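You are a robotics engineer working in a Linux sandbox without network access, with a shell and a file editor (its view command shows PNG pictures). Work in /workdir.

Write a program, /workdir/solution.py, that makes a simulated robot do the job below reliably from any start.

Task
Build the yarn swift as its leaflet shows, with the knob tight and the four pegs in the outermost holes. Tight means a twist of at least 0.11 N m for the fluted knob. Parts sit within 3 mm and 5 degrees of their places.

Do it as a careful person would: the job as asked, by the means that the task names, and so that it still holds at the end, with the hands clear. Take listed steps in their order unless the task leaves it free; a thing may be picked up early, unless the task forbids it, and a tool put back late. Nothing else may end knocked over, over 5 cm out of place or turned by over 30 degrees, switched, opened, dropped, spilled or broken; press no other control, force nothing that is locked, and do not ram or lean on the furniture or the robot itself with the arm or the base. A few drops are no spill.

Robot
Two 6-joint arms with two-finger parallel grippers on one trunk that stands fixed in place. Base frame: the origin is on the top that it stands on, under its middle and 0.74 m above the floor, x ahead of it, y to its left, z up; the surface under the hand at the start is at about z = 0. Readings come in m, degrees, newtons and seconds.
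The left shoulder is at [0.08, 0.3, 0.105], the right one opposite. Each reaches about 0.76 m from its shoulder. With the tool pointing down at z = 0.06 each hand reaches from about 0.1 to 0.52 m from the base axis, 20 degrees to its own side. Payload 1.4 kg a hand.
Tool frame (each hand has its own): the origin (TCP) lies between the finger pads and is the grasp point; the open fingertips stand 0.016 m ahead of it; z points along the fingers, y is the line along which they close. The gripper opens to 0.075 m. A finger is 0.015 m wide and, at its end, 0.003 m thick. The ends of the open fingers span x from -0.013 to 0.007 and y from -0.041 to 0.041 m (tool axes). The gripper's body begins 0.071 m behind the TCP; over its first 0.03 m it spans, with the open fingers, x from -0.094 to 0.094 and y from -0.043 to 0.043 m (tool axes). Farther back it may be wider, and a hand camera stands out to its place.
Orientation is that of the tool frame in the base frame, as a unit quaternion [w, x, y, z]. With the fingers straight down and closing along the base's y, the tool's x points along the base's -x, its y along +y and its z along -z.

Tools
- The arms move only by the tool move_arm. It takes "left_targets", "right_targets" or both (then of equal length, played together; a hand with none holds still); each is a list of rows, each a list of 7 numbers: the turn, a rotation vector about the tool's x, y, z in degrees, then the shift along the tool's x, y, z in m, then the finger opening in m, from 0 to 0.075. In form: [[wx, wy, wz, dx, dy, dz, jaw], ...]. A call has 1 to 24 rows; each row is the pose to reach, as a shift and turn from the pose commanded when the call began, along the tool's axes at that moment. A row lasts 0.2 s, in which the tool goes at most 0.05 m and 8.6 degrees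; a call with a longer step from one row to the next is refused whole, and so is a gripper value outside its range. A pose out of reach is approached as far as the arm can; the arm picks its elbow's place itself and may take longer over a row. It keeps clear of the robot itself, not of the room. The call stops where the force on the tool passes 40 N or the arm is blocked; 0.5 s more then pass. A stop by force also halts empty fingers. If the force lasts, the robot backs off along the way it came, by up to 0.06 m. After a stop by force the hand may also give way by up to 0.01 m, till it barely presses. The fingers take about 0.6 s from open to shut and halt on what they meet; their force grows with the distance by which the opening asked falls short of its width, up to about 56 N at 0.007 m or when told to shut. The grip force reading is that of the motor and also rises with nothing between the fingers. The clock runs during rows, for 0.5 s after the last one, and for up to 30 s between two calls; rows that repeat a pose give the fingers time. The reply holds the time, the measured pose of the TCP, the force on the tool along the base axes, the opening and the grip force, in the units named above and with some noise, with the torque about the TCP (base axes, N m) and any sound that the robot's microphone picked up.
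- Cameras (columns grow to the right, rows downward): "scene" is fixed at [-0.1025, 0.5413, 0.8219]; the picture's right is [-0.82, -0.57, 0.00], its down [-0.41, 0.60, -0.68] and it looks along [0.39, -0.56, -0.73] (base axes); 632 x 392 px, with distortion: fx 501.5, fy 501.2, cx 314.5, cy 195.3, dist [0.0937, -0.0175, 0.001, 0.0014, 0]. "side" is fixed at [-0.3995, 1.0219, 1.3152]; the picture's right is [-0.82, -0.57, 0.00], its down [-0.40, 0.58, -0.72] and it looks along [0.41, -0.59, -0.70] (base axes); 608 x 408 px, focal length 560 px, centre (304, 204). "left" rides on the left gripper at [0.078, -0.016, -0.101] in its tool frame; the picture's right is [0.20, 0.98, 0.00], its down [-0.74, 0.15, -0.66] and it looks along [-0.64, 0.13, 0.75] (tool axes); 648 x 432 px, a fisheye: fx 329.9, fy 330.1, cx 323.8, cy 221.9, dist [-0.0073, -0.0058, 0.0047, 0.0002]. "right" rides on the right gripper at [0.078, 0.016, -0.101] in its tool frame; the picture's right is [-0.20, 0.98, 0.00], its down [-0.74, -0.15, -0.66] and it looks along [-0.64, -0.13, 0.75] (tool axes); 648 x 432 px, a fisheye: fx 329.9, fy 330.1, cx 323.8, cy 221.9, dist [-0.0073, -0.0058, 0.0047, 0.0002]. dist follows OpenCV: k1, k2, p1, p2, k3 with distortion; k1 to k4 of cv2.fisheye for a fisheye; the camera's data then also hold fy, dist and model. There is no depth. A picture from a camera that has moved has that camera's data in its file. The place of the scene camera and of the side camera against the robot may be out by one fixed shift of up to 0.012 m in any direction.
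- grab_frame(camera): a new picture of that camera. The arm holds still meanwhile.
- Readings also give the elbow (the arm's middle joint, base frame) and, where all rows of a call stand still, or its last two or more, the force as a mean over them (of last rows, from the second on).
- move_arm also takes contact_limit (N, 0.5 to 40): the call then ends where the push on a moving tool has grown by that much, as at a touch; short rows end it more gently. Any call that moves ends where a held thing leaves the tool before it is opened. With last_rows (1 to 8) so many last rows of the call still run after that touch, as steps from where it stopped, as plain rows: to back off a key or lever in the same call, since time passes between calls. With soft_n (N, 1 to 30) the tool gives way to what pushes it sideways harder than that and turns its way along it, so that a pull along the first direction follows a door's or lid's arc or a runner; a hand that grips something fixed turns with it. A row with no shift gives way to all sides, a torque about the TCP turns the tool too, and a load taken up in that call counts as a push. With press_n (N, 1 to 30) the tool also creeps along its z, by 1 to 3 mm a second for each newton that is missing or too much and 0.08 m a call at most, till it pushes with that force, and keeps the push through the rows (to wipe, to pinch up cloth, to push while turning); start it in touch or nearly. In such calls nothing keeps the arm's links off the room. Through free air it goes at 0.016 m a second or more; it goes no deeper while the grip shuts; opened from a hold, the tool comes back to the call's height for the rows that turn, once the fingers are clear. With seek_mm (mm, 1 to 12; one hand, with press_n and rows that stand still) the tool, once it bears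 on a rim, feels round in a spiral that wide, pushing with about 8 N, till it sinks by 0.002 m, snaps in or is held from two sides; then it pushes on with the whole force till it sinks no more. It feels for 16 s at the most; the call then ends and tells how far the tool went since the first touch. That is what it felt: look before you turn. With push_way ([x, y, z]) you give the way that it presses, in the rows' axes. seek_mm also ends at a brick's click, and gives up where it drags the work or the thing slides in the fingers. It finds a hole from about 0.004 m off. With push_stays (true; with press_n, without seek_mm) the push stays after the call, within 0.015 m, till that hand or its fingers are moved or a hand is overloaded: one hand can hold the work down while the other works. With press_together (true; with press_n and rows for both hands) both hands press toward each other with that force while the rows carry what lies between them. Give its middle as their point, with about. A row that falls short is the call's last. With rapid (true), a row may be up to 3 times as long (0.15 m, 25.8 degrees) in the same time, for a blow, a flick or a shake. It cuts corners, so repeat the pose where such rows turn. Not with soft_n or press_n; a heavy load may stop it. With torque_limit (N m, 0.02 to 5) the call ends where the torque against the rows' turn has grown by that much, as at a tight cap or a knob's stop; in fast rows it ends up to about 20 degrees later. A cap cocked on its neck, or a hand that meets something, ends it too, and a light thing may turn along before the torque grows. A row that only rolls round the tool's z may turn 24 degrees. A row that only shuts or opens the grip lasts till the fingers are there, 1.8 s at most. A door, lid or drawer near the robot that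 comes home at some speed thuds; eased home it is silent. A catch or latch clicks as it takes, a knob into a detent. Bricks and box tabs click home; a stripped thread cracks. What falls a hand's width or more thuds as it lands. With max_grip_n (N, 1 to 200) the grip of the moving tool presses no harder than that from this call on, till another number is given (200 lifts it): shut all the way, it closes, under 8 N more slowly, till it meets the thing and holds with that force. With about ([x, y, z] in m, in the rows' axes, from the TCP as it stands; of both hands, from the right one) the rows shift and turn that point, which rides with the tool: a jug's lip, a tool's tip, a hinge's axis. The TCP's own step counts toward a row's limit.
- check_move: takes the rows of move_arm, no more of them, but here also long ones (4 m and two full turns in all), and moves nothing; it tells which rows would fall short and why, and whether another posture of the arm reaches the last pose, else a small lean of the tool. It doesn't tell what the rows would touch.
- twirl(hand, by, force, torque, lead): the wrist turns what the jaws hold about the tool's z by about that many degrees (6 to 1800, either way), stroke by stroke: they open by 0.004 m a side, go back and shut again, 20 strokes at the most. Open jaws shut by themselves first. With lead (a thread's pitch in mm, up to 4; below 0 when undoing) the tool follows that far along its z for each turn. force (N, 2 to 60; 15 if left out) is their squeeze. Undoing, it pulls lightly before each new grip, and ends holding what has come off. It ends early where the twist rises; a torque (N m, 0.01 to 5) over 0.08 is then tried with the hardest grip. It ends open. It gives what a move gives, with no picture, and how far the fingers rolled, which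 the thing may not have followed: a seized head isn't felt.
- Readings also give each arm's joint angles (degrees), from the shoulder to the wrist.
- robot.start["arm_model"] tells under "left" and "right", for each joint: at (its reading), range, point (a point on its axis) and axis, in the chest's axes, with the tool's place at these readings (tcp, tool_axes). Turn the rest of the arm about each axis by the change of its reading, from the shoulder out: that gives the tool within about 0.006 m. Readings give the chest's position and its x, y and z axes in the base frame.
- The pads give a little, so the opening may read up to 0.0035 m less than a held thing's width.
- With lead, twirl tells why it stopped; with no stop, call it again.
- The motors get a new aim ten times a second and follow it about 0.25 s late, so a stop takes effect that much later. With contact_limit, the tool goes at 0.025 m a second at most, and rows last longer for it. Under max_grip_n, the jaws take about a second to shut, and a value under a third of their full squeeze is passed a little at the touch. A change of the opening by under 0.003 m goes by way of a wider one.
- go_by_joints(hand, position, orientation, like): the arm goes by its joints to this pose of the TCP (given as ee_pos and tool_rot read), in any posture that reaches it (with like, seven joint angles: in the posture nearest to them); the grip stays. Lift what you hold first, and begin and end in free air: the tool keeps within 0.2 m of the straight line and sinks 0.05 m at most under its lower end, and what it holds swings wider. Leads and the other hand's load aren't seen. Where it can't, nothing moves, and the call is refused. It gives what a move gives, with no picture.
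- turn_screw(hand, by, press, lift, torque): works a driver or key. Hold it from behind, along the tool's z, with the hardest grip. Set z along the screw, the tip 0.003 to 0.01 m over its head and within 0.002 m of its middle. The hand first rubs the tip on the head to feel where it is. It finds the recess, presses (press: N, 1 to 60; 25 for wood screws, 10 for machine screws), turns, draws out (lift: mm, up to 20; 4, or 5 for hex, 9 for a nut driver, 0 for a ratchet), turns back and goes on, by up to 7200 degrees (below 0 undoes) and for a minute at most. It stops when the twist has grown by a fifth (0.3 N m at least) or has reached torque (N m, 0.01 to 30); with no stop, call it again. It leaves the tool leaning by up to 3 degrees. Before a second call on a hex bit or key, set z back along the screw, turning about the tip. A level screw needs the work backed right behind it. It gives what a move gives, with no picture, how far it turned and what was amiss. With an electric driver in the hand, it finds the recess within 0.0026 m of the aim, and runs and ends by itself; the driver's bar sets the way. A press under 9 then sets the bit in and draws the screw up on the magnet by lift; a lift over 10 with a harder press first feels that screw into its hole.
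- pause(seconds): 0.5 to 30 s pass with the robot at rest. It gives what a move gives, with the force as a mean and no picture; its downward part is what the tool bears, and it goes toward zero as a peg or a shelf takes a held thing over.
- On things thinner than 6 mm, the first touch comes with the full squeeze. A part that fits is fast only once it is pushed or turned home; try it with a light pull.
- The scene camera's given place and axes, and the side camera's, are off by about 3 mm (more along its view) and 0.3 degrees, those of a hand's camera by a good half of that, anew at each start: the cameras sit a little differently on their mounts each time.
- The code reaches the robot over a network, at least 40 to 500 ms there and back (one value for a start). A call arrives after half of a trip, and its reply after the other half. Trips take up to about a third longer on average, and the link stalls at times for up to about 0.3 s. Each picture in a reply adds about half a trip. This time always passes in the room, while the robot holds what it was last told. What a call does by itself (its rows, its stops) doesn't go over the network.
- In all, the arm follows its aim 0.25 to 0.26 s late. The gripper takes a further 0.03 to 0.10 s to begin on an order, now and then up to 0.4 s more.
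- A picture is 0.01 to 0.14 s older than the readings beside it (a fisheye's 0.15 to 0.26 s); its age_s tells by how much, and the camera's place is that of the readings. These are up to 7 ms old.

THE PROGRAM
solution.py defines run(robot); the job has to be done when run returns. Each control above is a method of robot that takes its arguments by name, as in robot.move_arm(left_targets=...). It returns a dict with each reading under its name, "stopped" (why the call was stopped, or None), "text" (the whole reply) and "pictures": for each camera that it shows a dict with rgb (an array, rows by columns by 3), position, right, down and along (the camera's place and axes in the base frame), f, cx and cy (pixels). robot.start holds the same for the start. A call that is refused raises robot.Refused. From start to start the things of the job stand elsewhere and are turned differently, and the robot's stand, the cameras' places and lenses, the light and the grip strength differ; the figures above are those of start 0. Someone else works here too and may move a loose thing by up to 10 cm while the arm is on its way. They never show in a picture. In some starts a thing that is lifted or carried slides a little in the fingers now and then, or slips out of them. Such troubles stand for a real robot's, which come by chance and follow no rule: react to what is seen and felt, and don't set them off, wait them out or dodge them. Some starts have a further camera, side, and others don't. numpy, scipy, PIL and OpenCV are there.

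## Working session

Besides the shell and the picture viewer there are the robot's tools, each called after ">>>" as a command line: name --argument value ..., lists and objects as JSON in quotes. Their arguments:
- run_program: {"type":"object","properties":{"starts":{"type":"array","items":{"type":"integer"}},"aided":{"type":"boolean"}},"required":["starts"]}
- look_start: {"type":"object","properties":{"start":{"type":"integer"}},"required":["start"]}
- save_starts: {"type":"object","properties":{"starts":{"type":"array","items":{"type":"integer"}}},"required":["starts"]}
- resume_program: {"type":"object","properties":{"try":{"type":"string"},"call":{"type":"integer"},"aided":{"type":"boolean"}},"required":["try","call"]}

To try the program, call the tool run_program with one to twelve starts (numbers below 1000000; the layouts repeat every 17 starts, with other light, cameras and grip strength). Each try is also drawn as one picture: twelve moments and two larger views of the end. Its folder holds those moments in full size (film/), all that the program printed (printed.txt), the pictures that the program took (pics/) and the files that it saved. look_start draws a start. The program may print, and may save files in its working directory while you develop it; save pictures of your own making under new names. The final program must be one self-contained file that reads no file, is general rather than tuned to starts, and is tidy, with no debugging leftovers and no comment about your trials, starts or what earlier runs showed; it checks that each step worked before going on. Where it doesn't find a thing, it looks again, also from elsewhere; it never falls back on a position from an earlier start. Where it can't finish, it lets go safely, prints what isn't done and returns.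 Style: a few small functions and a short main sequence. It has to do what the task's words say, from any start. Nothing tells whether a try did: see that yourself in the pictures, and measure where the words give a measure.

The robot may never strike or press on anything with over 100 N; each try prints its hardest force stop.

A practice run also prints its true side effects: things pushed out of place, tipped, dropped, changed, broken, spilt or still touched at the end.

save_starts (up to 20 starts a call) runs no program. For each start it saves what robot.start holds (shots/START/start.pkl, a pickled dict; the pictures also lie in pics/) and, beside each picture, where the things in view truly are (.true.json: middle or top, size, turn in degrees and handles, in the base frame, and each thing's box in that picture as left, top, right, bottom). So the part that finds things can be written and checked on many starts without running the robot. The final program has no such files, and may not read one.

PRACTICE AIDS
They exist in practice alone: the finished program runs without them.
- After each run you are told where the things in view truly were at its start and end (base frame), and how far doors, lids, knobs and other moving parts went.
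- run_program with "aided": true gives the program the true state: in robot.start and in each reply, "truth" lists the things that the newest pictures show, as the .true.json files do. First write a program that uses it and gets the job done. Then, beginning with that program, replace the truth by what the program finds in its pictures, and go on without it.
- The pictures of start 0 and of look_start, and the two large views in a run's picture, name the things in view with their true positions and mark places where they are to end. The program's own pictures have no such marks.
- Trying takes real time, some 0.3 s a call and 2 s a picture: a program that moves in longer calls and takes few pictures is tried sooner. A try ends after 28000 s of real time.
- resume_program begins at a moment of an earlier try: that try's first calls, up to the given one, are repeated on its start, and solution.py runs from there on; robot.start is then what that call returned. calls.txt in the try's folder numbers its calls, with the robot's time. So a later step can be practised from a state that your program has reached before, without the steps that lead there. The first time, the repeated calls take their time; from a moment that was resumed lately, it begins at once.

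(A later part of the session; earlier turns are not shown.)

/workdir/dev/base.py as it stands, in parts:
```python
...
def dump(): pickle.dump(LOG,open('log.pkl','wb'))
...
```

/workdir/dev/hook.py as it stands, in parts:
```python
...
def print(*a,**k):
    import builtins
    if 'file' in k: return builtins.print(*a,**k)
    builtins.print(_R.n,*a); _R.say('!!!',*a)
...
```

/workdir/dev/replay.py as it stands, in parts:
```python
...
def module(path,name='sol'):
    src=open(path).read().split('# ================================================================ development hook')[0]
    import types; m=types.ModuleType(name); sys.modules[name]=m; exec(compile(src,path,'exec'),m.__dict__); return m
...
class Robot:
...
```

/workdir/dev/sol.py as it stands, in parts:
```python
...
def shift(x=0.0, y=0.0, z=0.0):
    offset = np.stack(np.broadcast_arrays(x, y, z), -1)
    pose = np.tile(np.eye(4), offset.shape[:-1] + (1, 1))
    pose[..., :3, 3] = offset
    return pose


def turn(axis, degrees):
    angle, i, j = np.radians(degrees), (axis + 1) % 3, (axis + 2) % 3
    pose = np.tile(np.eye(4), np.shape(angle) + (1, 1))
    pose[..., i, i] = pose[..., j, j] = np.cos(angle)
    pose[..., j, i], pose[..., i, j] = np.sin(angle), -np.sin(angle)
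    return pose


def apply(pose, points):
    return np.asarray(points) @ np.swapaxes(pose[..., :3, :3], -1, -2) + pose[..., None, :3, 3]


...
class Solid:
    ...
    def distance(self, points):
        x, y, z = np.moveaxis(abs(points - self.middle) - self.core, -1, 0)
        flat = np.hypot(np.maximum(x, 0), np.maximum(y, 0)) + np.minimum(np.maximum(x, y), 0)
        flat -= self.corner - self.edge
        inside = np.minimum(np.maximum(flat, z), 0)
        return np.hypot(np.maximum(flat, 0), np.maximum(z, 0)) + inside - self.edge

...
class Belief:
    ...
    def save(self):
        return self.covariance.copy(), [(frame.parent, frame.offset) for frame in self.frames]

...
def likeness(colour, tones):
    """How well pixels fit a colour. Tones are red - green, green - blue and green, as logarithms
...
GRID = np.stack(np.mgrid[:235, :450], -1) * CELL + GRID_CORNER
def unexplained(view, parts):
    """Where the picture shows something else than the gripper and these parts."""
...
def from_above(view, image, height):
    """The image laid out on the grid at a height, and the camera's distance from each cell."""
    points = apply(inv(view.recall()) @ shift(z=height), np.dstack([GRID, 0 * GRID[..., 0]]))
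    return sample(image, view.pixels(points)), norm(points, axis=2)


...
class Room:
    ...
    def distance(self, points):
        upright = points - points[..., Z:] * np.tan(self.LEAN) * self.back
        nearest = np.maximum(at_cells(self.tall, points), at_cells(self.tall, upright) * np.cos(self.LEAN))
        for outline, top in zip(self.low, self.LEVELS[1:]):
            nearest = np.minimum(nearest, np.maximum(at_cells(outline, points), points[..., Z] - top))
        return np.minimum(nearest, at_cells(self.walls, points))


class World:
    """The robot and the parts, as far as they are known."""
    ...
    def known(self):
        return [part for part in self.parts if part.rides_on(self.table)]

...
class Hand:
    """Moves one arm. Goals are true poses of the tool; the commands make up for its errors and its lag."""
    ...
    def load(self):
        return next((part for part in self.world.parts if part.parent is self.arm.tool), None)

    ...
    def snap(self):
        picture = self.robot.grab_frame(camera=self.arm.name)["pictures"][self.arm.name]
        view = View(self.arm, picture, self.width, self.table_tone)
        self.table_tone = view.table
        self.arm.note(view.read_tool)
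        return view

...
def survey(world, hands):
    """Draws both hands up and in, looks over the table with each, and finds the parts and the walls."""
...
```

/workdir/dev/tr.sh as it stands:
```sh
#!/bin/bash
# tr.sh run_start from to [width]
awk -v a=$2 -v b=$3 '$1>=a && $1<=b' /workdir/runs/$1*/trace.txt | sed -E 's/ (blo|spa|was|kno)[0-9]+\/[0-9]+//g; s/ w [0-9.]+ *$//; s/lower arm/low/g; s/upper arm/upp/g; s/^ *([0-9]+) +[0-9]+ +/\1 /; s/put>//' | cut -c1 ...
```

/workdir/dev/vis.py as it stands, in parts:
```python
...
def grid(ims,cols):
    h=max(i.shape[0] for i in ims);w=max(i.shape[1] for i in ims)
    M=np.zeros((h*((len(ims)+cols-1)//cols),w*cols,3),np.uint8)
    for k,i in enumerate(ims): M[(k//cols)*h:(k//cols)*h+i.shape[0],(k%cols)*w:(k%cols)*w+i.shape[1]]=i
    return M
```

```bash
cd /workdir/dev; export OMP_NUM_THREADS=1 OPENBLAS_NUM_THREADS=1; cat > t_room.py <<'E'
"""room map of logged runs, with the true leaflets"""
from replay import *
import time
def world_after_survey(run,m):
    R=Robot(run); W=m.World(R.start); H=[m.Hand(R,W,a) for a in W.arms]; V=[]; snap=m.Hand.snap
    def s2(h): v=snap(h); V.append(v); return v
    m.Hand.snap=s2; m.survey(W,H); m.Hand.snap=snap
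    T={}
    for n,kw,r in [(0,0,R.start)]+R.log[:R.n]:
        for t in r.get('truth') or []:
            if 'leaflet' in t['name']: T[tuple(t['centre'])]=t
    return W,V,list(T.values()),R
def roomim(m,W,T,k=1):
    G=m.GRID; im=np.full(G.shape[:2]+(3,),230,np.uint8)
    for mm,c in zip(W.room.low+[W.room.tall,W.room.walls],((150,200,150),(200,160,80),(120,60,60),(60,60,60))): im[mm<0]=c
    for p in W.known():
        for so in p.solids: im[so.distance(m.apply(m.inv(p.pose),np.dstack([G,0*G[...,0]]))*[1,1,0]+so.middle)<0]=(0,0,200)
    for t in T:
        P=m.shift(*t['centre'])@m.turn(2,t['yaw']); a,b=t['size'][0]/2,t['size'][1]/2
        c=(m.apply(P,[[a,b,0],[-a,b,0],[-a,-b,0],[a,-b,0]])[:,:2]-m.GRID_CORNER)/m.CELL
        cv2.polylines(im,[np.int32(c[:,::-1])],True,(255,0,0),1)
    return cv2.resize(im[::-1,::-1].copy(),None,fx=k,fy=k,interpolation=cv2.INTER_NEAREST)
if __name__=='__main__':
    m=module('sol.py'); run=glob.glob('/workdir/runs/'+sys.argv[1]+'*')[0]
    W,V,T,R=world_after_survey(run,m); print(W.room.back)
    pickle.dump((W,V,T),open('/tmp/room.pkl','wb'))
    save('/tmp/s.png',np.vstack([roomim(m,W,T,2)[:,:900],cv2.resize(grid([np.array(Image.open(f).convert('RGB')) for f in R.pics[:12]],4),(900,450))]))
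E
python t_room.py 020_start34
```

```text
[1.     0.0014 0.    ]
```

View /tmp/s.png

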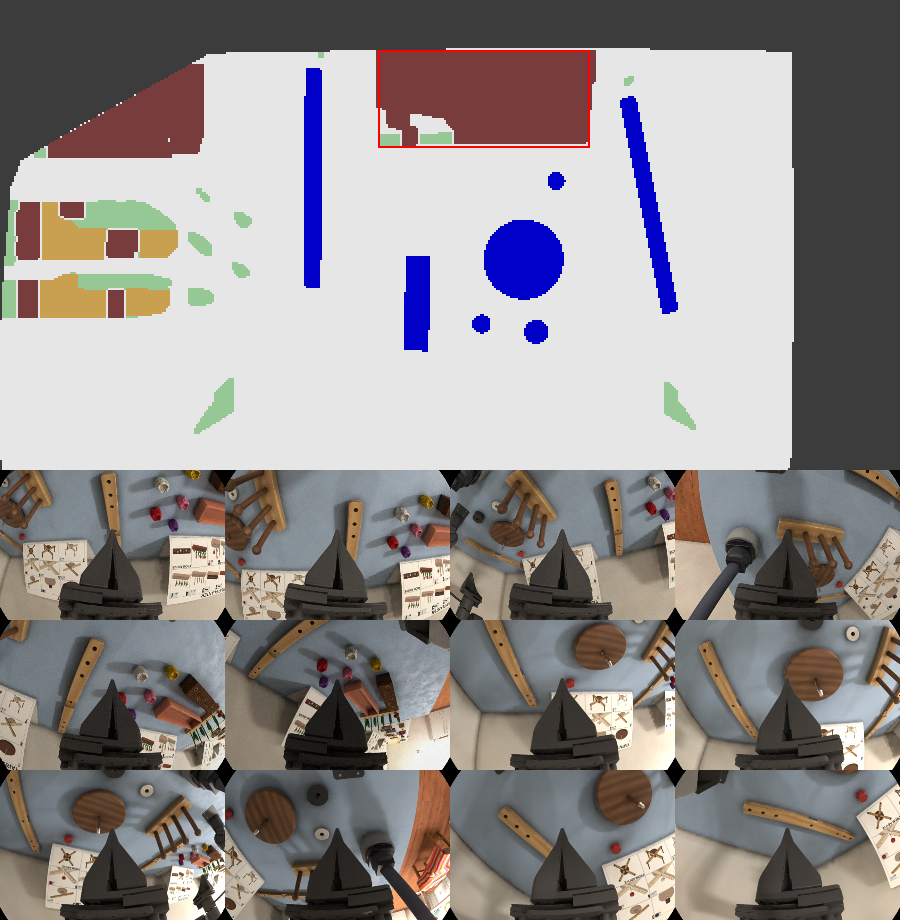

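```bash
cd /workdir/dev; export OMP_NUM_THREADS=1 OPENBLAS_NUM_THREADS=1; cat > /tmp/t.py <<'E'
import sys; sys.path.insert(0,'/workdir/dev')
from replay import *
m=module('sol.py'); W,V,T=pickle.load(open('/tmp/room.pkl','rb')); R=Robot('/workdir/runs/020_start34')
sel=(abs(m.GRID[...,0]-0.55)<0.035)&(abs(m.GRID[...,1]-0.06)<0.06); ims=[]
for k,v in enumerate(V):
    shown=m.unexplained(v,W.known()); L=shown*m.likeness('table',v.tones)
    c=[int((m.from_above(v,L,h)[0][sel]>0.5).sum()) for h in (0,0.06,0.12)]
    if sum(c):
        print(k,c,v.table); im=np.array(Image.open(R.pics[k]).convert('RGB')); a=im.copy(); a[L>0.5]=(0,255,0); ims+=[im,a]
save('/tmp/s.png',grid(ims,2))
E
python /tmp/t.py
```

```text
7 [134, 0, 4] [-0.0529 -0.0355  4.9517]
```

View /tmp/s.png

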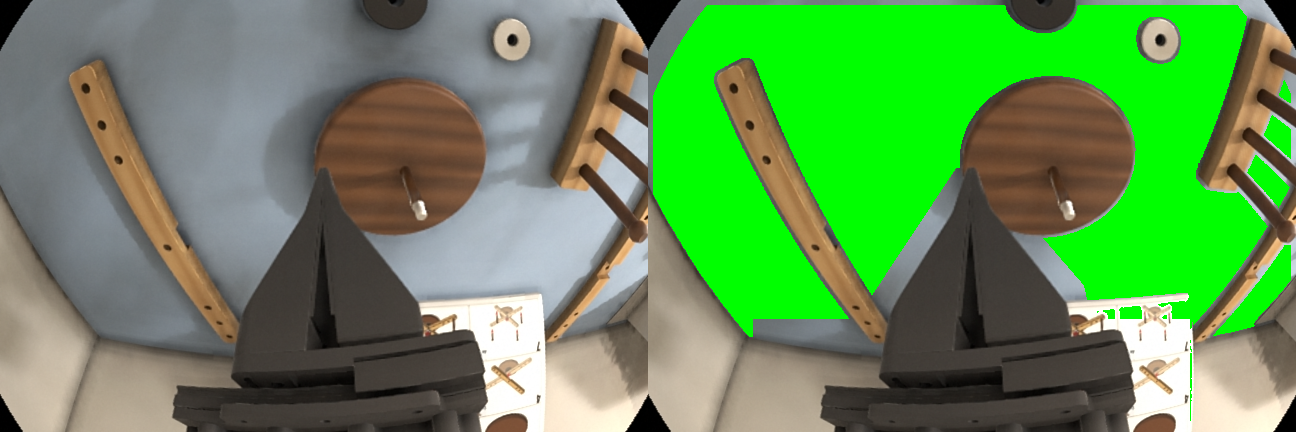

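```bash
cd /workdir/dev; grep -n '!!!' ../runs/020_start39*/trace.txt | head -3 | cut -c1-300;  ./tr.sh 020_start39 45 62 330 | tail -22; echo; grep -n '!!!' ../runs/020_start48*/trace.txt | head -30 | cut -c1-130;  ./tr.sh 020_start48 50 68 300
```

```text
55: 56   140 !!! the left arm was stopped: stopped in row 8 (left hand): the arm was blocked (arm near the robot's body); the commanded pose is now the measured one; trying again
59: 58   157 !!! the left arm was stopped: left hand out of reach, approached as far as the arm can; trying again
64: 61   176 !!! the left arm was stopped: left hand out of reach, approached as far as the arm can; trying again
47 r lower 4 tcp [261.2 -29.8 88.1] lag [0.1 -0.4 0.6 -0.6 -0.0 0.3] miss [0.0 0.0 3.4]
48 r lower 5 tcp [261.2 -29.8 74.4] lag [0.1 -0.4 0.7 -0.7 -0.0 0.2] miss [0.1 0.1 3.9]
49 r lower 5 tcp [260.9 -29.9 59.9] lag [0.1 -0.2 0.5 -0.6 -0.0 0.2] miss [-0.2 -0.1 3.6]
50 r lower 5 tcp [260.5 -29.5 45.5] lag [0.1 -0.2 0.4 -0.5 -0.1 0.1] miss [-0.7 0.4 3.5]
51 r put 3 tcp [260.3 -29.6 45.6] lag [-0.0 -0.3 0.1 -0.1 -0.0 0.1] miss [-0.9 0.3 1.6]
52 r set_jaw 3 tcp [260.3 -29.2 46.2] lag [-0.1 -0.3 0.3 -0.3 -0.0 0.1] miss [-0.9 0.7 2.2]
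53 r rise 8 tcp [261.0 -28.9 124.6] lag [0.1 -0.3 0.0 0.1 0.0 0.1] miss [0.8 0.3 -1.6]
54 LOOK check_seat foo100/40 low98/50 upp93/47 peg100/15 peg90/46 peg90/50 peg95/57 spacer err [0.4 0.8 -1.7] tilt 0.4/0 foot err [0.6 0.1 0.3] tilt 0.0/0
55 r park>travel 18 tcp [145.8 -448.1 200.8] lag [-0.3 0.2 -0.1 0.3 0.5 -0.4] miss [0.5 -0.9 0.8]
55 === PICK low left [139.1 237.3 -0.3] posture [-21.54 0.11 0.02 66.30 -0.05 -0.09]
56 l pick>travel 9 tcp [179.9 282.4 92.3] lag [-4.6 -0.3 6.4 -2.6 -3.7 -3.8] miss [18.0 21.4 23.6] w 59.9 stopped in row 8 (left hand): the arm was blocked (arm near the robot's body); the commanded pose is now the measured one
56 !!! the left arm was stopped: stopped in row 8 (left hand): the arm was blocked (arm near the robot's body); the commanded pose is now the measured one; trying again
57 l recover>set_jaw 3 tcp [179.9 282.3 92.2] lag [0.0 -0.0 -0.0 0.0 0.0 0.0] miss [0.0 -0.1 -0.1]
57 === PICK low left [139.1 237.3 -0.3] posture [-21.54 0.11 0.02 66.30 -0.05 -0.09]
58 l pick>travel 4 tcp [165.9 265.1 72.3] lag [-1.0 -0.3 1.4 -0.6 -1.0 -0.9] miss [4.1 5.1 4.4] w 59.9 left hand out of reach, approached as far as the arm can left hand out of reach, approached as far as the arm can: row 2 (row 2: the arm would meet the robot's body; short by 0.007 m and 1.0 degrees)
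58 !!! the left arm was stopped: left hand out of reach, approached as far as the arm can; trying again
59 l recover>set_jaw 3 tcp [165.4 264.7 71.6] lag [0.3 0.1 -0.2 0.1 -0.1 0.3] miss [-0.5 -0.4 -0.6]
60 l recover>rise 3 tcp [164.0 264.6 75.1] lag [-0.0 0.1 -0.7 0.4 0.1 -0.0] miss [-1.4 -0.1 -2.6]
60 === PICK low left [139.1 237.3 -0.3] posture [-21.54 0.11 0.02 66.30 -0.05 -0.09]
61 l pick>travel 3 tcp [164.0 262.7 74.5] lag [-0.4 0.1 1.6 -1.3 -0.7 -0.4] miss [2.2 2.8 6.7] w 59.9 left hand out of reach, approached as far as the arm can left hand out of reach, approached as far as the arm can: row 1 (row 1: the arm would meet the robot's body; short by 0.009 m and 1.0 degrees)
61 !!! the left arm was stopped: left hand out of reach, approached as far as the arm can; trying again
62 l recover>set_jaw 3 tcp [164.0 262.5 74.5] lag [0.2 -0.1 0.0 -0.0 -0.1 0.0] miss [0.0 -0.1 0.0]

60: 61   128 !!! the right arm was stopped: stopped in row 1 (right hand): the held thing left the tool; the commanded pose is now
92: 89   212 !!! the lower arm does not go down; trying again
103: 98   243 !!! the lower arm does not go down; trying again
112:105   275 !!! the lower arm does not go down; trying again
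121:112   307 !!! the lower arm does not go down; trying again
155:142   400 !!! the lower arm does not lie well in the hand; trying again
160:145   410 !!! the lower arm does not lie well in the hand; trying again
165:148   422 !!! the lower arm does not lie well in the hand; trying again
175:156   452 !!! the lower arm does not go down; trying again
198:176   503 !!! the lower arm does not lie well in the hand; trying again
203:179   519 !!! the lower arm does not lie well in the hand; trying again
208:182   533 !!! the lower arm does not lie well in the hand; trying again
213:185   547 !!! the lower arm does not lie well in the hand; trying again
231:199   589 !!! the lower arm is not as it was; trying again
247:213   619 !!! Stopped, because the lower arm could not be put in its place. Not done: the lower arm, the upper arm, the washer
258:222   635 !!! calls 222 sim 635 real 1537
50 r put 3 tcp [326.6 -168.6 43.9] lag [0.1 0.0 -0.2 0.2 -0.2 -0.1] miss [0.1 0.2 0.3]
51 r set_jaw 3 tcp [326.6 -168.6 43.9] lag [0.2 0.0 -0.2 0.2 -0.2 -0.2] miss [0.1 0.2 0.3]
52 r rise 8 tcp [326.1 -168.3 121.9] lag [0.0 -0.2 -0.3 0.2 -0.2 0.1] miss [-0.6 0.1 -2.1]
53 LOOK check_seat foo100/40 low100/60 upp92/47 spacer err [1.8 0.3 -1.4] tilt 0.4/0 foot err [1.0 0.6 0.3] tilt 0.1/0
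53 === PICK low right [356.6 140.1 -0.1] posture [59.21 0.51 0.02 -60.03 30.00 -0.12]
54 r pick>travel 12 tcp [322.3 141.1 69.7] lag [-0.0 0.5 -0.6 0.5 -0.1 0.2] miss [-0.3 -0.1 1.7]
55 LOOK pick foo54/40 low89/80 upp52/48 low err [-0.0 -0.4 -0.1] tilt 0.1/0 yaw 0.1
56 r pick>settle 4 tcp [323.4 139.0 40.3] lag [0.1 -0.3 -0.0 -0.1 -0.1 0.2] miss [0.4 -1.4 -2.8]
57 LOOK pick foo58/40 low68/81 upp45/48 low err [-0.3 -0.5 -0.1] tilt 0.1/0 yaw 0.1
58 r pick>settle 4 tcp [323.2 139.6 17.7] lag [0.1 -0.1 0.1 -0.2 -0.2 0.3] miss [0.5 -0.7 -0.4]
59 r pick>set_jaw 3 tcp [324.1 139.6 17.7] lag [0.2 -0.1 0.1 0.0 -0.2 0.2] miss [1.4 -0.7 -0.4]
60 r pick>settle 6 tcp [321.2 138.0 62.7] lag [0.1 -0.6 0.1 -0.7 -0.4 -0.0] miss [-1.6 -2.4 -5.4]
61 r pick>settle 3 tcp [321.3 137.3 62.3] lag [0.1 -1.3 0.6 -1.5 -0.6 -0.3] miss [-1.5 -2.6 -5.7] w 0.0 stopped in row 1 (right hand): the held thing left the tool; the commanded pose is now the measured one
61 !!! the right arm was stopped: stopped in row 1 (right hand): the held thing left the tool; the commanded pose is now the measured one; trying again
62 r recover>set_jaw 3 tcp [321.0 137.6 64.2] lag [-0.0 -0.2 0.9 -0.7 0.0 -0.2] miss [0.9 1.7 5.5]
63 r recover>rise 4 tcp [322.3 139.5 82.8] lag [0.0 0.3 -0.3 0.3 0.0 -0.2] miss [1.3 1.7 5.0]
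64 r recover>search>park>travel 13 tcp [413.5 -278.2 136.4] lag [-0.0 -0.2 -0.2 0.6 0.0 0.2] miss [1.9 0.3 -1.5]
65 r recover>search>park>travel 12 tcp [145.6 -446.8 197.5] lag [-0.3 0.4 -0.8 0.5 0.2 -0.3] miss [0.3 0.2 -2.7]
66 l recover>search>travel 16 tcp [265.4 185.9 170.3] lag [-0.5 0.4 -0.3 0.0 0.5 -0.1] miss [-0.8 0.9 0.4]
67 LOOK recover>search foo95/40 peg89/28 peg93/59 peg95/46
67 FIND low True 1 [0.57 0.64] [280.0 133.6 0.0]
68 l park>travel 16 tcp [145.9 446.0 201.5] lag [0.5 -0.5 0.5 -0.5 -0.3 0.1] miss [0.8 -0.6 0.6]
68 === PICK low right [280.0 133.6 0.0] posture [66.81 0.47 0.02 -67.77 19.99 0.00]
```

```bash
cd /workdir/dev; ./tr.sh 020_start48 69 222 250 | grep 'LOOK\|===\|!!!\|FIND\|lower ' | cut -c1-220 | head -64
```

```text
71 LOOK pick foo57/40 low51/84 upp78/19 peg91/67 peg84/51 peg25/8 low err [-84.3 0.5 0.0] tilt 0.0/0 yaw 0.0
73 LOOK pick foo44/40 low49/84 upp100/11 peg99/66 peg88/40 low err [-84.1 0.9 0.1] tilt 0.1/0 yaw 0.1
79 LOOK pick foo61/40 low*66/109 upp100/10 peg100/66 peg94/57 peg60/28 guess 45 0.77 inhand [-29.8 -0.9 32.6] low err [-80.2 -0.8 -0.6] tilt 3.1/1 yaw -0.3
79 === PUT low right [328.3 -169.2 48.7] posture [21.85 0.26 0.07 33.37 21.55 0.91]
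82 LOOK align foo90/40 low*62/109 peg100/61 peg93/62 peg94/55 peg100/34 guess 45 0.73 inhand [-29.9 -0.8 32.9] off [-7.2 0.8 53.5] low err [-44.1 -66.4 -1.8] tilt 2.3/1 yaw -0.7 foot err [1.6 0.6 0.7] tilt 0.1/0
87 LOOK align foo92/40 low*63/110 peg93/60 peg93/60 peg97/49 peg100/26 guess 45 0.75 inhand [-29.9 -0.7 32.8] off [-1.2 -0.4 45.0] low err [-43.7 -67.4 -4.3] tilt 0.2/2 yaw -0.2 foot err [1.7 0.7 0.8] tilt 0.1/0
88 r lower 4 tcp [306.6 -200.7 106.6] lag [-0.2 -0.1 0.4 -2.1 1.0 -0.2] miss [0.8 0.2 5.5]
89 LOOK lower foo87/40 low*63/110 peg100/61 peg96/61 peg100/48 peg100/19 guess 45 0.75 inhand [-29.9 -0.7 32.9] off [1.0 -1.8 38.6] low err [-43.5 -66.5 -5.6] tilt 0.6/2 yaw -0.2 foot err [1.6 0.7 0.8] tilt 0.1/0
89 !!! the low does not go down; trying again
90 === PUT low right [328.6 -168.3 48.8] posture [22.01 0.26 0.07 32.94 21.71 0.75]
92 LOOK align foo97/40 low*63/108 peg93/61 peg95/62 peg92/54 peg100/33 guess 45 0.74 inhand [-29.9 -0.7 32.8] off [-1.5 -1.5 57.4] low err [-44.0 -66.4 -4.8] tilt 0.0/2 yaw -0.4 foot err [1.7 0.6 0.8] tilt 0.1/0
96 LOOK align foo89/40 low*61/110 peg95/61 peg96/61 peg100/48 peg100/24 guess 45 0.73 inhand [-29.8 -0.7 32.8] off [0.5 -1.3 45.2] low err [-43.9 -67.6 -5.0] tilt 0.3/2 yaw -0.2 foot err [1.8 0.6 0.8] tilt 0.1/0
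97 r lower 4 tcp [306.1 -200.4 106.4] lag [0.1 0.1 0.3 -2.3 0.7 0.0] miss [0.3 0.4 5.1]
98 LOOK lower foo88/40 low*62/109 peg98/61 peg100/61 peg100/48 peg100/18 guess 45 0.74 inhand [-29.8 -0.7 32.8] off [0.9 -1.3 38.3] low err [-43.7 -67.3 -5.9] tilt 0.5/2 yaw -0.2 foot err [1.8 0.6 0.8] tilt 0.0/0
98 !!! the low does not go down; trying again
99 === PUT low right [328.8 -168.4 48.8] posture [21.95 0.27 0.07 33.23 21.71 0.68]
101 LOOK align foo98/40 low*62/110 peg96/60 peg91/62 peg94/53 peg100/31 guess 45 0.73 inhand [-29.8 -0.6 32.8] off [0.7 -0.4 57.0] low err [-43.5 -67.0 -5.2] tilt 0.3/2 yaw -0.3 foot err [1.8 0.5 0.8] tilt 0.1/0
103 LOOK align foo88/40 low*64/109 peg98/61 peg95/61 peg94/51 peg100/28 guess 45 0.75 inhand [-29.8 -0.6 32.9] off [0.4 0.4 46.4] low err [-43.2 -67.9 -4.8] tilt 0.2/2 yaw -0.6 foot err [1.9 0.4 0.9] tilt 0.1/0
104 r lower 4 tcp [307.2 -200.3 106.1] lag [0.1 0.2 0.1 -2.0 0.6 -0.1] miss [0.6 1.2 4.7]
105 LOOK lower foo89/40 low*62/110 peg98/62 peg94/61 peg100/48 peg100/21 guess 45 0.73 inhand [-29.8 -0.6 33.0] off [1.8 -1.0 38.2] low err [-42.3 -67.6 -5.9] tilt 0.6/2 yaw -0.4 foot err [2.0 0.4 0.9] tilt 0.1/0
105 !!! the low does not go down; trying again
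106 === PUT low right [329.0 -168.6 48.9] posture [21.75 0.27 0.07 34.46 21.72 0.67]
108 LOOK align foo94/40 low*64/109 peg98/61 peg95/61 peg95/60 peg100/36 guess 45 0.75 inhand [-29.8 -0.6 33.0] off [0.1 -0.6 57.6] low err [-42.6 -67.8 -4.5] tilt 0.3/1 yaw -0.2 foot err [1.8 0.3 0.9] tilt 0.1/0
110 LOOK align foo89/40 low*62/109 peg93/61 peg94/61 peg96/53 peg100/31 guess 45 0.73 inhand [-29.8 -0.6 33.1] off [0.3 -0.3 46.4] low err [-41.5 -68.5 -4.7] tilt 0.3/1 yaw -0.4 foot err [2.1 0.4 0.9] tilt 0.1/0
111 r lower 4 tcp [307.3 -201.2 106.5] lag [-0.0 -0.1 0.4 -2.5 0.8 0.1] miss [0.2 0.7 4.9]
112 LOOK lower foo87/40 low*64/109 peg96/61 peg98/61 peg100/49 peg100/23 guess 45 0.75 inhand [-29.8 -0.6 33.1] off [0.7 -1.3 38.1] low err [-41.5 -68.8 -5.0] tilt 0.3/2 yaw -0.4 foot err [2.1 0.3 0.9] tilt 0.1/0
112 !!! the low does not go down; trying again
113 === PUT low right [320.0 120.0 0.0] posture [61.62 0.47 0.02 -46.52 21.80 0.68]
115 LOOK put foo55/40 low*62/119 upp100/8 peg81/16 guess 45 0.60 inhand [-24.1 -1.0 38.7] off [4.1 6.9 37.3] low err [-77.4 -23.1 8.1] tilt 8.4/8 yaw 0.3
116 r lower 9 tcp [274.6 113.5 24.9] lag [0.1 -0.8 -0.8 -1.0 -1.2 0.0] miss [-5.8 3.3 -5.8]
117 r lower 5 tcp [276.3 117.0 19.7] lag [-0.0 -0.3 -0.1 -1.0 -1.0 -0.0] miss [-4.1 7.3 2.0]
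121 LOOK check_seat foo44/34 low60/86 upp37/8 peg77/9 low err [-99.9 -31.8 0.2] tilt 0.0/0 yaw -0.1
121 === PICK low right [291.1 120.2 0.2] posture [58.60 0.50 0.02 -42.64 20.00 -0.02]
123 LOOK pick foo60/23 low53/98 low err [-107.7 -34.0 0.2] tilt 0.0/0 yaw 0.2
125 LOOK pick foo83/18 low53/99 low err [-107.3 -33.4 0.3] tilt 0.1/0 yaw 0.3
133 LOOK pick foo64/28 low*47/101 guess 45 0.57 inhand [34.5 0.3 6.7] low err [-105.0 -33.4 3.4] tilt 0.3/1 yaw 0.8
133 === PUT low right [330.1 -169.3 48.9] posture [28.49 0.33 0.07 27.98 19.36 -0.37]
136 LOOK align foo100/40 low*46/101 peg89/67 peg91/51 peg89/29 guess 45 0.58 inhand [34.4 0.4 6.6] off [-0.7 -0.8 57.8] low err [-59.4 -94.2 4.7] tilt 1.2/2 yaw 0.5 foot err [3.2 -0.4 0.9] tilt 0.1/0
140 LOOK align foo100/40 low*46/101 peg93/68 peg92/48 peg95/22 guess 45 0.56 inhand [34.2 0.5 6.5] off [-0.4 -1.8 45.6] low err [-59.5 -94.0 3.5] tilt 0.8/2 yaw 0.7 foot err [3.1 0.2 0.9] tilt 0.1/0
142 LOOK align foo100/40 low*44/101 peg95/68 peg91/48 peg95/21 guess 45 0.56 inhand [34.2 0.5 6.5] off [0.1 -1.6 46.0] low err [-59.4 -93.2 2.9] tilt 0.4/1 yaw 0.6 foot err [3.1 0.4 0.9] tilt 0.1/0
142 !!! the low does not lie well in the hand; trying again
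143 === PUT low right [330.2 -168.5 48.9] posture [28.57 0.33 0.07 28.17 19.71 -0.31]
145 LOOK align foo100/40 low*44/101 peg98/68 peg94/52 peg96/33 guess 45 0.55 inhand [34.3 0.5 6.4] off [-1.1 -1.2 58.4] low err [-59.7 -93.5 3.3] tilt 0.5/1 yaw 0.7 foot err [2.8 -0.1 0.9] tilt 0.1/0
145 !!! the low does not lie well in the hand; trying again
146 === PUT low right [329.9 -169.1 48.9] posture [28.50 0.33 0.07 28.06 19.71 -0.31]
148 LOOK align foo100/40 low*44/101 peg94/67 peg92/52 peg100/33 guess 45 0.56 inhand [34.2 0.5 6.4] off [-0.7 -1.6 59.5] low err [-59.3 -94.6 3.4] tilt 0.5/1 yaw 0.8 foot err [2.7 -0.3 0.9] tilt 0.1/0
148 !!! the low does not lie well in the hand; trying again
149 === PUT low right [329.7 -169.3 48.9] posture [28.47 0.33 0.07 28.02 19.70 -0.31]
151 LOOK align foo100/40 low*46/101 peg92/68 peg90/52 peg100/33 guess 45 0.58 inhand [34.0 0.6 6.1] off [-0.6 -1.3 59.2] low err [-59.3 -94.3 3.1] tilt 0.5/1 yaw 0.8 foot err [2.8 -0.3 0.9] tilt 0.1/0
154 LOOK align foo100/40 low*48/101 peg95/67 peg93/50 peg95/21 guess 45 0.58 inhand [34.1 0.6 6.1] off [0.2 -1.2 46.3] low err [-58.8 -93.4 3.3] tilt 0.2/1 yaw 0.8 foot err [3.0 0.0 0.9] tilt 0.1/0
155 r lower 4 tcp [347.7 -143.3 105.9] lag [-0.2 -0.2 0.8 -2.3 0.5 -0.1] miss [0.6 1.0 6.6]
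156 LOOK lower foo100/40 low*45/98 peg91/68 peg96/46 peg100/14 guess 45 0.47 inhand [33.5 0.6 4.1] off [1.2 -1.2 41.5] low err [-59.0 -92.0 9.4] tilt 3.9/5 yaw 0.4 foot err [3.0 -0.0 0.9] tilt 0.1/0
156 !!! the low does not go down; trying again
157 === PUT low right [320.0 80.0 0.0] posture [52.71 0.48 0.02 -52.76 23.90 -0.55]
159 LOOK put foo50/40 low*47/98 upp28/52 guess 45 0.59 inhand [33.2 0.5 4.4] off [-3.1 3.3 36.8] low err [-109.0 -1.0 3.8] tilt 1.5/2 yaw 0.4
160 r lower 6 tcp [345.9 84.6 30.4] lag [-0.1 -0.5 0.2 -1.3 -1.2 -0.1] miss [-2.7 4.9 2.0]
161 r lower 5 tcp [351.4 87.1 21.5] lag [0.0 0.0 -0.1 0.0 -0.3 -0.1] miss [2.8 7.4 6.2]
165 LOOK check_seat foo49/40 low52/98 upp23/52 low err [-111.8 -1.2 0.1] tilt 0.1/0 yaw -0.1
165 === PICK low right [319.2 86.8 0.1] posture [59.80 0.45 0.02 -59.90 30.10 0.01]
167 LOOK pick foo59/40 low65/80 upp39/43 peg91/77 peg41/31 low err [-106.2 -0.6 0.2] tilt 0.1/0 yaw -0.1
170 LOOK pick foo50/40 low62/80 upp30/43 peg87/52 peg12/8 low err [-101.5 -1.0 0.1] tilt 0.0/0 yaw -0.2
176 LOOK pick foo53/40 low*30/117 upp32/48 peg88/79 peg5/20 guess 45 0.43 inhand [-21.0 0.0 31.5] low err [-101.2 -1.9 1.6] tilt 1.0/1 yaw 0.1
176 !!! the low does not lie well in the hand; trying again
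177 === PUT low right [330.0 -169.9 49.1] posture [22.02 0.27 0.07 34.87 29.83 0.08]
```

```bash
cd /workdir/runs; grep -l 'left the tool' */calls.txt */trace.txt */printed.txt 2>/dev/null; cd ../dev; grep -n '!!!' ../runs/020_start36*/trace.txt | head -12 | cut -c1-130; N=$(grep 'left the tool' ../runs/020_start36*/trace.txt | head -1 | awk '{print $1}'); ./tr.sh 020_start36 $((N-10)) $((N+22)) 210 | grep -v 'settle 3'; head -5 ../runs/020_start36/calls.txt | cut -c1-200
```

```text
020_start36/trace.txt
020_start48/trace.txt
020_start36/printed.txt
020_start48/printed.txt
93: 91   205 !!! the lower arm does not lie well in the hand; trying again
103: 99   234 !!! the lower arm does not lie well in the hand; trying again
113:107   266 !!! the lower arm does not lie well in the hand; trying again
123:115   295 !!! the lower arm does not go down; trying again
155:143   376 !!! the lower arm does not go down; trying again
164:150   405 !!! the lower arm does not go down; trying again
176:160   437 !!! the lower arm does not go down; trying again
187:169   468 !!! the lower arm does not go down; trying again
219:197   549 !!! the lower arm does not go down; trying again
229:205   577 !!! the lower arm does not go down; trying again
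250:223   623 !!! the left arm was stopped: stopped in row 6 (left hand): the held thing left the tool; the commanded pose is now 
280:249   689 !!! the lower arm does not go down; trying again
213 l set_jaw 3 tcp [295.2 336.0 21.9] lag [0.0 -0.1 -0.7 0.5 -0.0 0.2] miss [2.1 0.2 0.6]
214 l rise 5 tcp [294.1 336.1 55.7] lag [0.1 -0.2 -0.3 0.2 -0.1 -0.0] miss [-1.1 -0.2 -2.0]
215 LOOK check_seat foo36/19 upp100/11 low66/81 peg100/6 peg100/62 peg100/65 peg100/40 low err [29.2 -17.2 0.1] tilt 0.0/0 yaw 0.1
215 === PICK low left [323.2 318.8 0.1] posture [8.70 0.24 0.02 -38.58 29.97 0.01]
216 l pick>travel 5 tcp [295.0 336.4 68.0] lag [0.2 -0.2 0.2 0.0 -0.2 0.3] miss [1.1 -0.0 0.3]
217 LOOK pick foo33/21 upp72/11 low59/80 peg100/13 peg100/40 peg98/63 peg96/53 low err [29.3 -17.4 0.1] tilt 0.1/0 yaw 0.0
218 l pick>settle 4 tcp [294.2 337.5 44.1] lag [-0.1 -0.1 0.4 -0.4 -0.3 -0.2] miss [0.4 1.4 1.2]
219 LOOK pick foo21/19 upp14/7 low56/80 peg100/53 peg98/63 peg96/51 low err [29.1 -17.5 0.1] tilt 0.1/0 yaw 0.1
220 l pick>settle 4 tcp [293.6 336.8 18.3] lag [-0.2 -0.0 0.1 -0.1 -0.0 -0.3] miss [-0.0 0.8 0.2]
222 l pick>set_jaw 3 tcp [293.8 334.3 18.0] lag [0.1 0.1 -0.1 0.2 0.0 -0.1] miss [0.1 -1.1 -0.3]
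223 l pick>settle 6 tcp [294.2 334.9 66.8] lag [0.1 -0.1 -0.2 0.4 -0.2 -0.0] miss [0.6 -0.9 -1.3] w 0.0 stopped in row 6 (left hand): the held thing left the tool; the commanded pose is now the measured one
223 !!! the left arm was stopped: stopped in row 6 (left hand): the held thing left the tool; the commanded pose is now the measured one; trying again
224 l recover>set_jaw 3 tcp [294.2 335.1 66.9] lag [-0.1 -0.0 0.0 -0.0 0.0 -0.1] miss [0.1 -0.7 -0.0]
225 l recover>rise 3 tcp [292.4 334.1 76.1] lag [-0.1 0.2 -0.6 0.2 0.1 -0.1] miss [-1.8 -1.0 -2.0]
226 l recover>search>travel 8 tcp [229.5 310.6 168.1] lag [0.4 0.1 -0.5 0.4 -0.0 0.3] miss [0.2 -1.4 -1.9]
227 LOOK recover>search foo96/29 peg100/58 peg90/55 peg89/64 peg97/67
227 FIND low True 1 [0.26 0.84 0.31 0.28 0.11 0.43 0.31 0.16] [282.4 333.2 -0.1]
227 === PICK low left [282.4 333.2 -0.1] posture [14.58 0.20 0.02 -44.54 20.00 0.02]
228 l pick>travel 7 tcp [254.6 349.0 68.4] lag [0.2 -0.2 0.1 0.4 -0.0 0.2] miss [1.9 -0.3 -0.0]
229 LOOK pick foo52/36 upp66/9 low93/84 peg100/57 peg100/63 low err [-4.4 1.8 -0.1] tilt 0.1/0 yaw -0.0
230 l pick>settle 4 tcp [255.0 352.1 43.2] lag [0.1 -0.3 0.3 0.2 -0.3 0.3] miss [1.9 1.0 0.4]
231 LOOK pick foo41/31 upp20/5 low86/83 peg100/7 peg98/62 peg100/65 low err [-4.6 1.7 -0.0] tilt 0.1/0 yaw 0.0
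232 l pick>settle 4 tcp [254.9 352.5 18.5] lag [-0.0 -0.3 0.3 0.2 -0.2 -0.0] miss [2.0 1.4 0.6]
234 l pick>set_jaw 3 tcp [252.8 350.3 17.4] lag [-0.1 -0.2 0.0 0.4 -0.1 0.2] miss [-0.1 -0.4 -0.6]
235 l pick>settle 6 tcp [246.7 349.4 62.8] lag [-0.3 -0.7 -0.4 -0.5 0.1 -0.2] miss [-6.1 -1.8 -4.6]
237 LOOK pick foo57/38 upp66/9 low*77/91 peg100/38 peg100/61 peg100/64 guess 45 0.89 inhand [-26.0 -0.2 27.8] low err [-5.0 2.1 0.3] tilt 1.0/1 yaw 0.0
237 === PUT low left [314.9 -91.3 48.9] posture [-58.60 0.44 0.07 24.42 19.80 -0.53]
238 l travel 13 tcp [348.8 138.6 184.2] lag [-0.3 -0.2 -0.7 -0.7 0.6 -0.4] miss [-4.0 0.2 -0.5]
239 l travel 13 tcp [282.6 -72.8 123.5] lag [0.1 -1.0 0.4 -1.2 0.3 0.1] miss [-4.3 -1.3 -0.1]
240 LOOK align foo94/40 upp97/76 low*74/91 peg100/27 guess 45 0.85 inhand [-26.0 -0.1 27.7] off [4.2 2.7 56.6] low err [-3.3 2.7 0.5] tilt 1.0/1 yaw 0.2 foot err [-1.8 1.6 0.9] tilt 0.3/0
241 l align>settle 4 tcp [282.4 -73.7 111.3] lag [0.2 -0.7 -0.1 -0.8 0.3 0.1] miss [-4.9 -1.4 -0.7]
1 2.4 s move_arm
2 4.9 s move_arm
3 6.5 s move_arm
4 6.6 s grab_frame
5 8.3 s move_arm
```

```bash
cd /workdir/dev; cat > t_mv.py <<'E'
"""true jumps of things between pictures, and true slides in the hand"""
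import sys,glob,pickle,numpy as np
for run in sorted(glob.glob('/workdir/runs/'+sys.argv[1]+'*')):
    try: st,log=pickle.load(open(run+'/log.pkl','rb'))
    except Exception as e: continue
    last={}; out=[]; jaw={'left':1,'right':1}; closed=False
    for i,(m,kw,r) in enumerate([(0,0,st)]+log):
        if m=='move_arm':
            for n in jaw:
                if n+'_targets' in kw and kw[n+'_targets'][-1][6]==0 and r[n+'_gripper_width']>0.005: closed=i
        for t in r.get('truth') or []:
            if t['name'] in('swift peg',) or 'tulip' in t['name'] or sum(u['name']==t['name'] for u in r['truth'])>1 or t['name']=='leaflet': continue
            c=np.array(t['centre'])
            if t['name'] in last:
                j,c0=last[t['name']]
                if np.linalg.norm(c-c0)>0.008 and abs(c[2]-c0[2])<0.003 and c[2]<0.05 and (closed is False or closed<j): out.append((t['name'],j,i,(1000*(c-c0)).round().tolist()))
            last[t['name']]=i,c
    print(run.split('/')[-1],out[:6])
E
python t_mv.py 020; python t_mv.py 018; python t_mv.py 019
```

```text
020_start34 []
020_start35 []
020_start36 []
020_start37 []
020_start38 []
020_start39 []
020_start40 []
020_start43 []
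020_start48 []
020_start49 []
019_start48 []
```

```bash
cd /workdir/dev; sed -i 's/ and (closed is False or closed<j)//' t_mv.py; python t_mv.py 020 | cut -c1-400; python t_mv.py 019; grep -n '!!!' ../runs/019_start48/trace.txt | head; ./tr.sh 020_start36 56 92 200 | grep 'LOOK\|==='
```

```text
020_start34 [('upper swift arm', 62, 63, [2.0, -45.0, 0.0]), ('fluted knob', 62, 63, [-13.0, -16.0, 0.0]), ('upper swift arm', 63, 64, [-33.0, -99.0, 0.0]), ('fluted knob', 63, 64, [-207.0, -205.0, 0.0]), ('swift foot', 146, 147, [-4.0, 9.0, 0.0]), ('thick spacer', 146, 147, [-3.0, 8.0, 0.0])]
020_start35 []
020_start36 []
020_start37 []
020_start38 []
020_start39 []
020_start40 [('swift foot', 62, 63, [-5.0, -6.0, 2.0]), ('thick spacer', 62, 63, [-6.0, -6.0, 2.0])]
020_start43 []
020_start48 []
020_start49 []
019_start48 [('swift foot', 182, 183, [-24.0, 26.0, 0.0]), ('thick spacer', 182, 183, [-23.0, 26.0, 0.0])]
56 LOOK pick foo100/40 low78/45 peg92/62 peg94/62 peg85/40 peg100/8 foot err [-2.0 1.4 0.4] tilt 0.2/0
58 LOOK pick foo100/40 low79/45 peg94/63 peg87/55 peg88/35 foot err [-2.3 1.7 0.4] tilt 0.2/0
69 LOOK pick foo*100/40 low79/51 peg94/63 peg89/63 peg86/40 peg100/6 guess 45 0.81 inhand [11.4 0.1 72.6] foot err [-1.7 1.0 1.4] tilt 0.8/0
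69 === PUT foot right [316.2 -89.7 0.0] posture [39.36 0.33 0.07 0.65 9.41 -0.02]
71 LOOK put foo*100/40 upp87/63 low74/52 peg92/40 peg94/58 peg73/59 peg87/40 guess 45 0.77 inhand [11.6 0.1 72.8] off [-1.8 4.0 34.7] foot err [-1.2 1.3 1.7] tilt 0.7/0
77 LOOK check_seat foo100/40 upp91/63 low73/52 peg88/27 peg94/58 peg89/59 peg92/49 foot err [-1.6 0.7 0.1] tilt 0.0/0
78 === PICK low left [400.7 293.3 0.1] posture [-1.26 0.37 0.02 -1.48 30.03 0.01]
80 LOOK pick low57/95 low err [34.5 -2.2 0.1] tilt 0.0/0 yaw 0.2
82 LOOK pick low51/98 low err [34.9 -2.3 0.1] tilt 0.0/0 yaw 0.2
88 LOOK pick low*45/99 guess 45 0.56 inhand [37.3 0.1 0.0] low err [35.2 -2.0 -1.3] tilt 0.4/1 yaw 0.1
88 === PUT low left [315.6 -92.1 48.1] posture [-55.53 0.50 0.07 20.57 29.90 0.04]
91 LOOK align foo100/40 upp96/66 low*44/99 guess 45 0.56 inhand [38.1 0.1 -0.3] off [1.3 -0.4 53.3] low err [28.8 -20.7 -0.6] tilt 1.0/1 yaw -0.2 foot err [-1.5 0.3 0.1] tilt 0.0/0
92 === PUT low left [315.5 -92.7 48.1] posture [-55.54 0.50 0.07 20.40 29.75 0.00]
```

```bash
cd /workdir/dev; export OMP_NUM_THREADS=1 OPENBLAS_NUM_THREADS=1; (python replay.py ../runs/020_start38 versions/v02.py > /tmp/r38.txt 2>&1 &) ; python replay.py ../runs/020_start37 versions/v02.py 520 2>&1 | tail -3; grep -n 'PICK peg' ../runs/020_start37/trace.txt | head -5;  grep -n 'PICK peg' ../runs/020_start38/trace.txt; cat /tmp/r38.txt | tail -1
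```

```text
the peg does not go down; trying again
the peg does not go down; trying again
128
370:336   706 === PICK peg left [365.8 193.0 9.1] posture [-19.04 0.32 0.12 3.26 25.19 -0.75]
397:361   756 === PICK peg left [321.6 183.0 9.3] posture [-23.98 0.29 0.12 7.63 30.27 -0.38]
569:524  1054 === PICK peg left [490.0 149.1 50.5] posture [-19.20 0.46 0.17 8.15 29.33 -0.54]
580:533  1067 === PICK peg left [494.0 149.3 51.9] posture [-18.87 0.46 0.17 -22.47 32.18 -0.33]
591:542  1080 === PICK peg left [493.1 149.5 53.1] posture [-18.96 0.45 0.17 7.98 31.70 -1.22]
424:387   786 === PICK peg left [401.7 381.9 9.1] posture [13.70 0.35 0.12 -47.94 24.98 -1.19]
455:416   827 === PICK peg left [356.5 387.8 9.0] posture [16.62 0.31 0.12 -6.65 29.73 -0.42]
487:446   888 === PICK peg left [266.6 393.5 9.2] posture [24.73 0.23 0.12 -29.31 20.11 -0.86]
651:594  1112 === PICK peg left [267.7 393.3 8.9] posture [24.51 0.23 0.12 -43.77 20.39 -0.53]
751:684  1242 === PICK peg left [403.1 248.0 52.5] posture [-8.83 0.35 0.17 -6.68 19.13 0.58]
785:716  1285 === PICK peg left [311.7 390.1 9.4] posture [19.90 0.27 0.12 20.27 24.57 -0.38]
```

```bash
cd /workdir/dev; ./tr.sh 020_start37 336 420 250 | grep 'LOOK\|===\|!!!\|lower ' | sed -E 's/ (foo|low|upp)[0-9]+\/[0-9]+//; s/ peg[0-9]+\/[0-9]+//g' | cut -c1-215 | head -44; sleep 100; cat /tmp/r38.txt | tail -1
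```

```text
336 LOOK tighten_knob low99/71 upp97/40 knob err [-1.5 -0.1 -1.1] tilt 1.6/0 foot err [-0.6 0.2 0.6] tilt 0.1/0 low err [-0.6 1.0 -0.7] tilt 1.6/0 yaw -0.3
336 === PICK peg left [365.8 193.0 9.1] posture [-19.04 0.32 0.12 3.26 25.19 -0.75]
338 LOOK pick low96/60 upp98/69 peg err [-0.8 1.3 -0.2] tilt 0.6/0
340 LOOK pick low93/60 upp99/63 peg err [-0.8 1.3 -0.2] tilt 0.5/0
348 LOOK pick low98/60 upp100/62 peg*93/60 guess 0 1.02 inhand [48.3 0.9 104.5] peg err [-0.5 1.1 -0.1] tilt 0.1/0
348 === PUT peg left [206.8 128.6 50.8] posture [-50.08 0.22 0.17 24.98 25.94 0.53]
350 LOOK align low97/88 upp93/71 peg*84/61 guess 0 0.92 inhand [48.2 0.7 104.6] off [3.7 -1.7 33.5] peg err [-0.8 1.7 -0.5] tilt 1.1/1 low err [-1.0 1.6 -0.7] tilt 1.5/0 yaw -0.2
354 LOOK align low92/81 upp96/71 peg*74/60 guess 45 0.83 inhand [48.4 0.6 104.6] off [0.3 -0.1 19.8] peg err [-0.6 1.4 -0.5] tilt 1.1/1 low err [-0.8 1.6 -0.8] tilt 1.5/0 yaw -0.2
355 l lower 4 tcp [202.8 128.5 171.9] lag [-0.1 -0.3 0.0 -0.1 0.2 -0.4] miss [-0.5 -0.0 -0.3]
356 LOOK lower low98/76 upp96/64 peg*71/49 guess 45 0.82 inhand [48.5 0.6 104.6] off [0.3 0.3 5.5] peg err [-0.4 1.7 -0.3] tilt 1.6/2 low err [-0.9 1.8 -0.7] tilt 1.5/0 yaw -0.2
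357 l lower 3 tcp [202.9 128.8 166.2] lag [-0.2 -0.3 0.5 -0.5 0.3 -0.6] miss [-0.3 0.1 1.4]
361 LOOK check_seat low97/66 upp99/71 peg err [-0.3 1.6 -0.8] tilt 0.1/0 low err [-0.5 1.4 -0.8] tilt 1.5/0 yaw -0.2
361 === PICK peg left [321.6 183.0 9.3] posture [-23.98 0.29 0.12 7.63 30.27 -0.38]
363 LOOK pick low88/59 upp93/64 peg err [-1.6 1.0 0.0] tilt 0.4/0
365 LOOK pick low88/70 upp95/63 peg err [-1.6 0.9 -0.0] tilt 0.4/0
371 LOOK pick low86/59 upp93/54 peg*86/62 guess 0 0.96 inhand [56.9 -0.2 99.7] peg err [-1.1 1.6 -0.0] tilt 0.5/0
371 === PUT peg left [488.8 152.1 52.1] posture [-18.77 0.45 0.17 9.09 31.84 -1.51]
373 LOOK align upp100/35 peg*92/62 guess 0 1.02 inhand [56.9 -0.2 99.7] off [6.5 1.2 34.9] peg err [-0.5 2.2 1.7] tilt 2.2/2 upp err [0.8 1.9 -0.4] tilt 2.3/0 yaw -0.3
380 LOOK align upp100/45 peg*74/61 guess 45 0.82 inhand [57.0 0.1 99.7] off [-1.4 0.8 17.6] peg err [-0.5 1.7 1.6] tilt 2.2/2 upp err [-0.0 1.6 -0.4] tilt 2.3/0 yaw -0.4
387 LOOK align upp100/45 peg*75/62 guess 45 0.85 inhand [57.0 0.1 99.7] off [-0.6 -0.7 18.6] peg err [-0.0 1.0 0.9] tilt 2.2/2 upp err [-0.0 1.1 -0.4] tilt 2.4/0 yaw -0.6
394 LOOK align upp100/47 peg*78/62 guess 45 0.89 inhand [57.3 0.2 99.6] off [1.1 1.1 18.0] peg err [-0.2 1.1 2.1] tilt 2.0/2 upp err [0.3 1.6 -0.4] tilt 2.3/0 yaw -0.6
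401 LOOK align upp100/42 peg*72/61 guess 45 0.86 inhand [57.8 -0.3 94.5] off [1.4 -1.7 24.3] peg err [-2.4 0.5 5.0] tilt 1.8/2 upp err [-0.3 1.1 -0.4] tilt 2.2/0 yaw -0.6
408 LOOK align upp100/42 peg*87/63 guess 45 0.84 inhand [61.8 -0.5 96.8] off [1.3 -1.3 16.6] peg err [-3.1 0.9 1.7] tilt 1.8/4 upp err [0.2 0.8 -0.4] tilt 2.3/1 yaw 0.4
415 LOOK align upp100/37 peg*80/63 guess 45 0.90 inhand [63.2 -0.7 96.2] off [2.1 -1.0 17.9] peg err [-3.0 0.8 0.6] tilt 2.1/5 upp err [0.9 0.8 -0.4] tilt 2.2/0 yaw 0.2
420 !!! the peg does not come in line with its place; trying again
192
```

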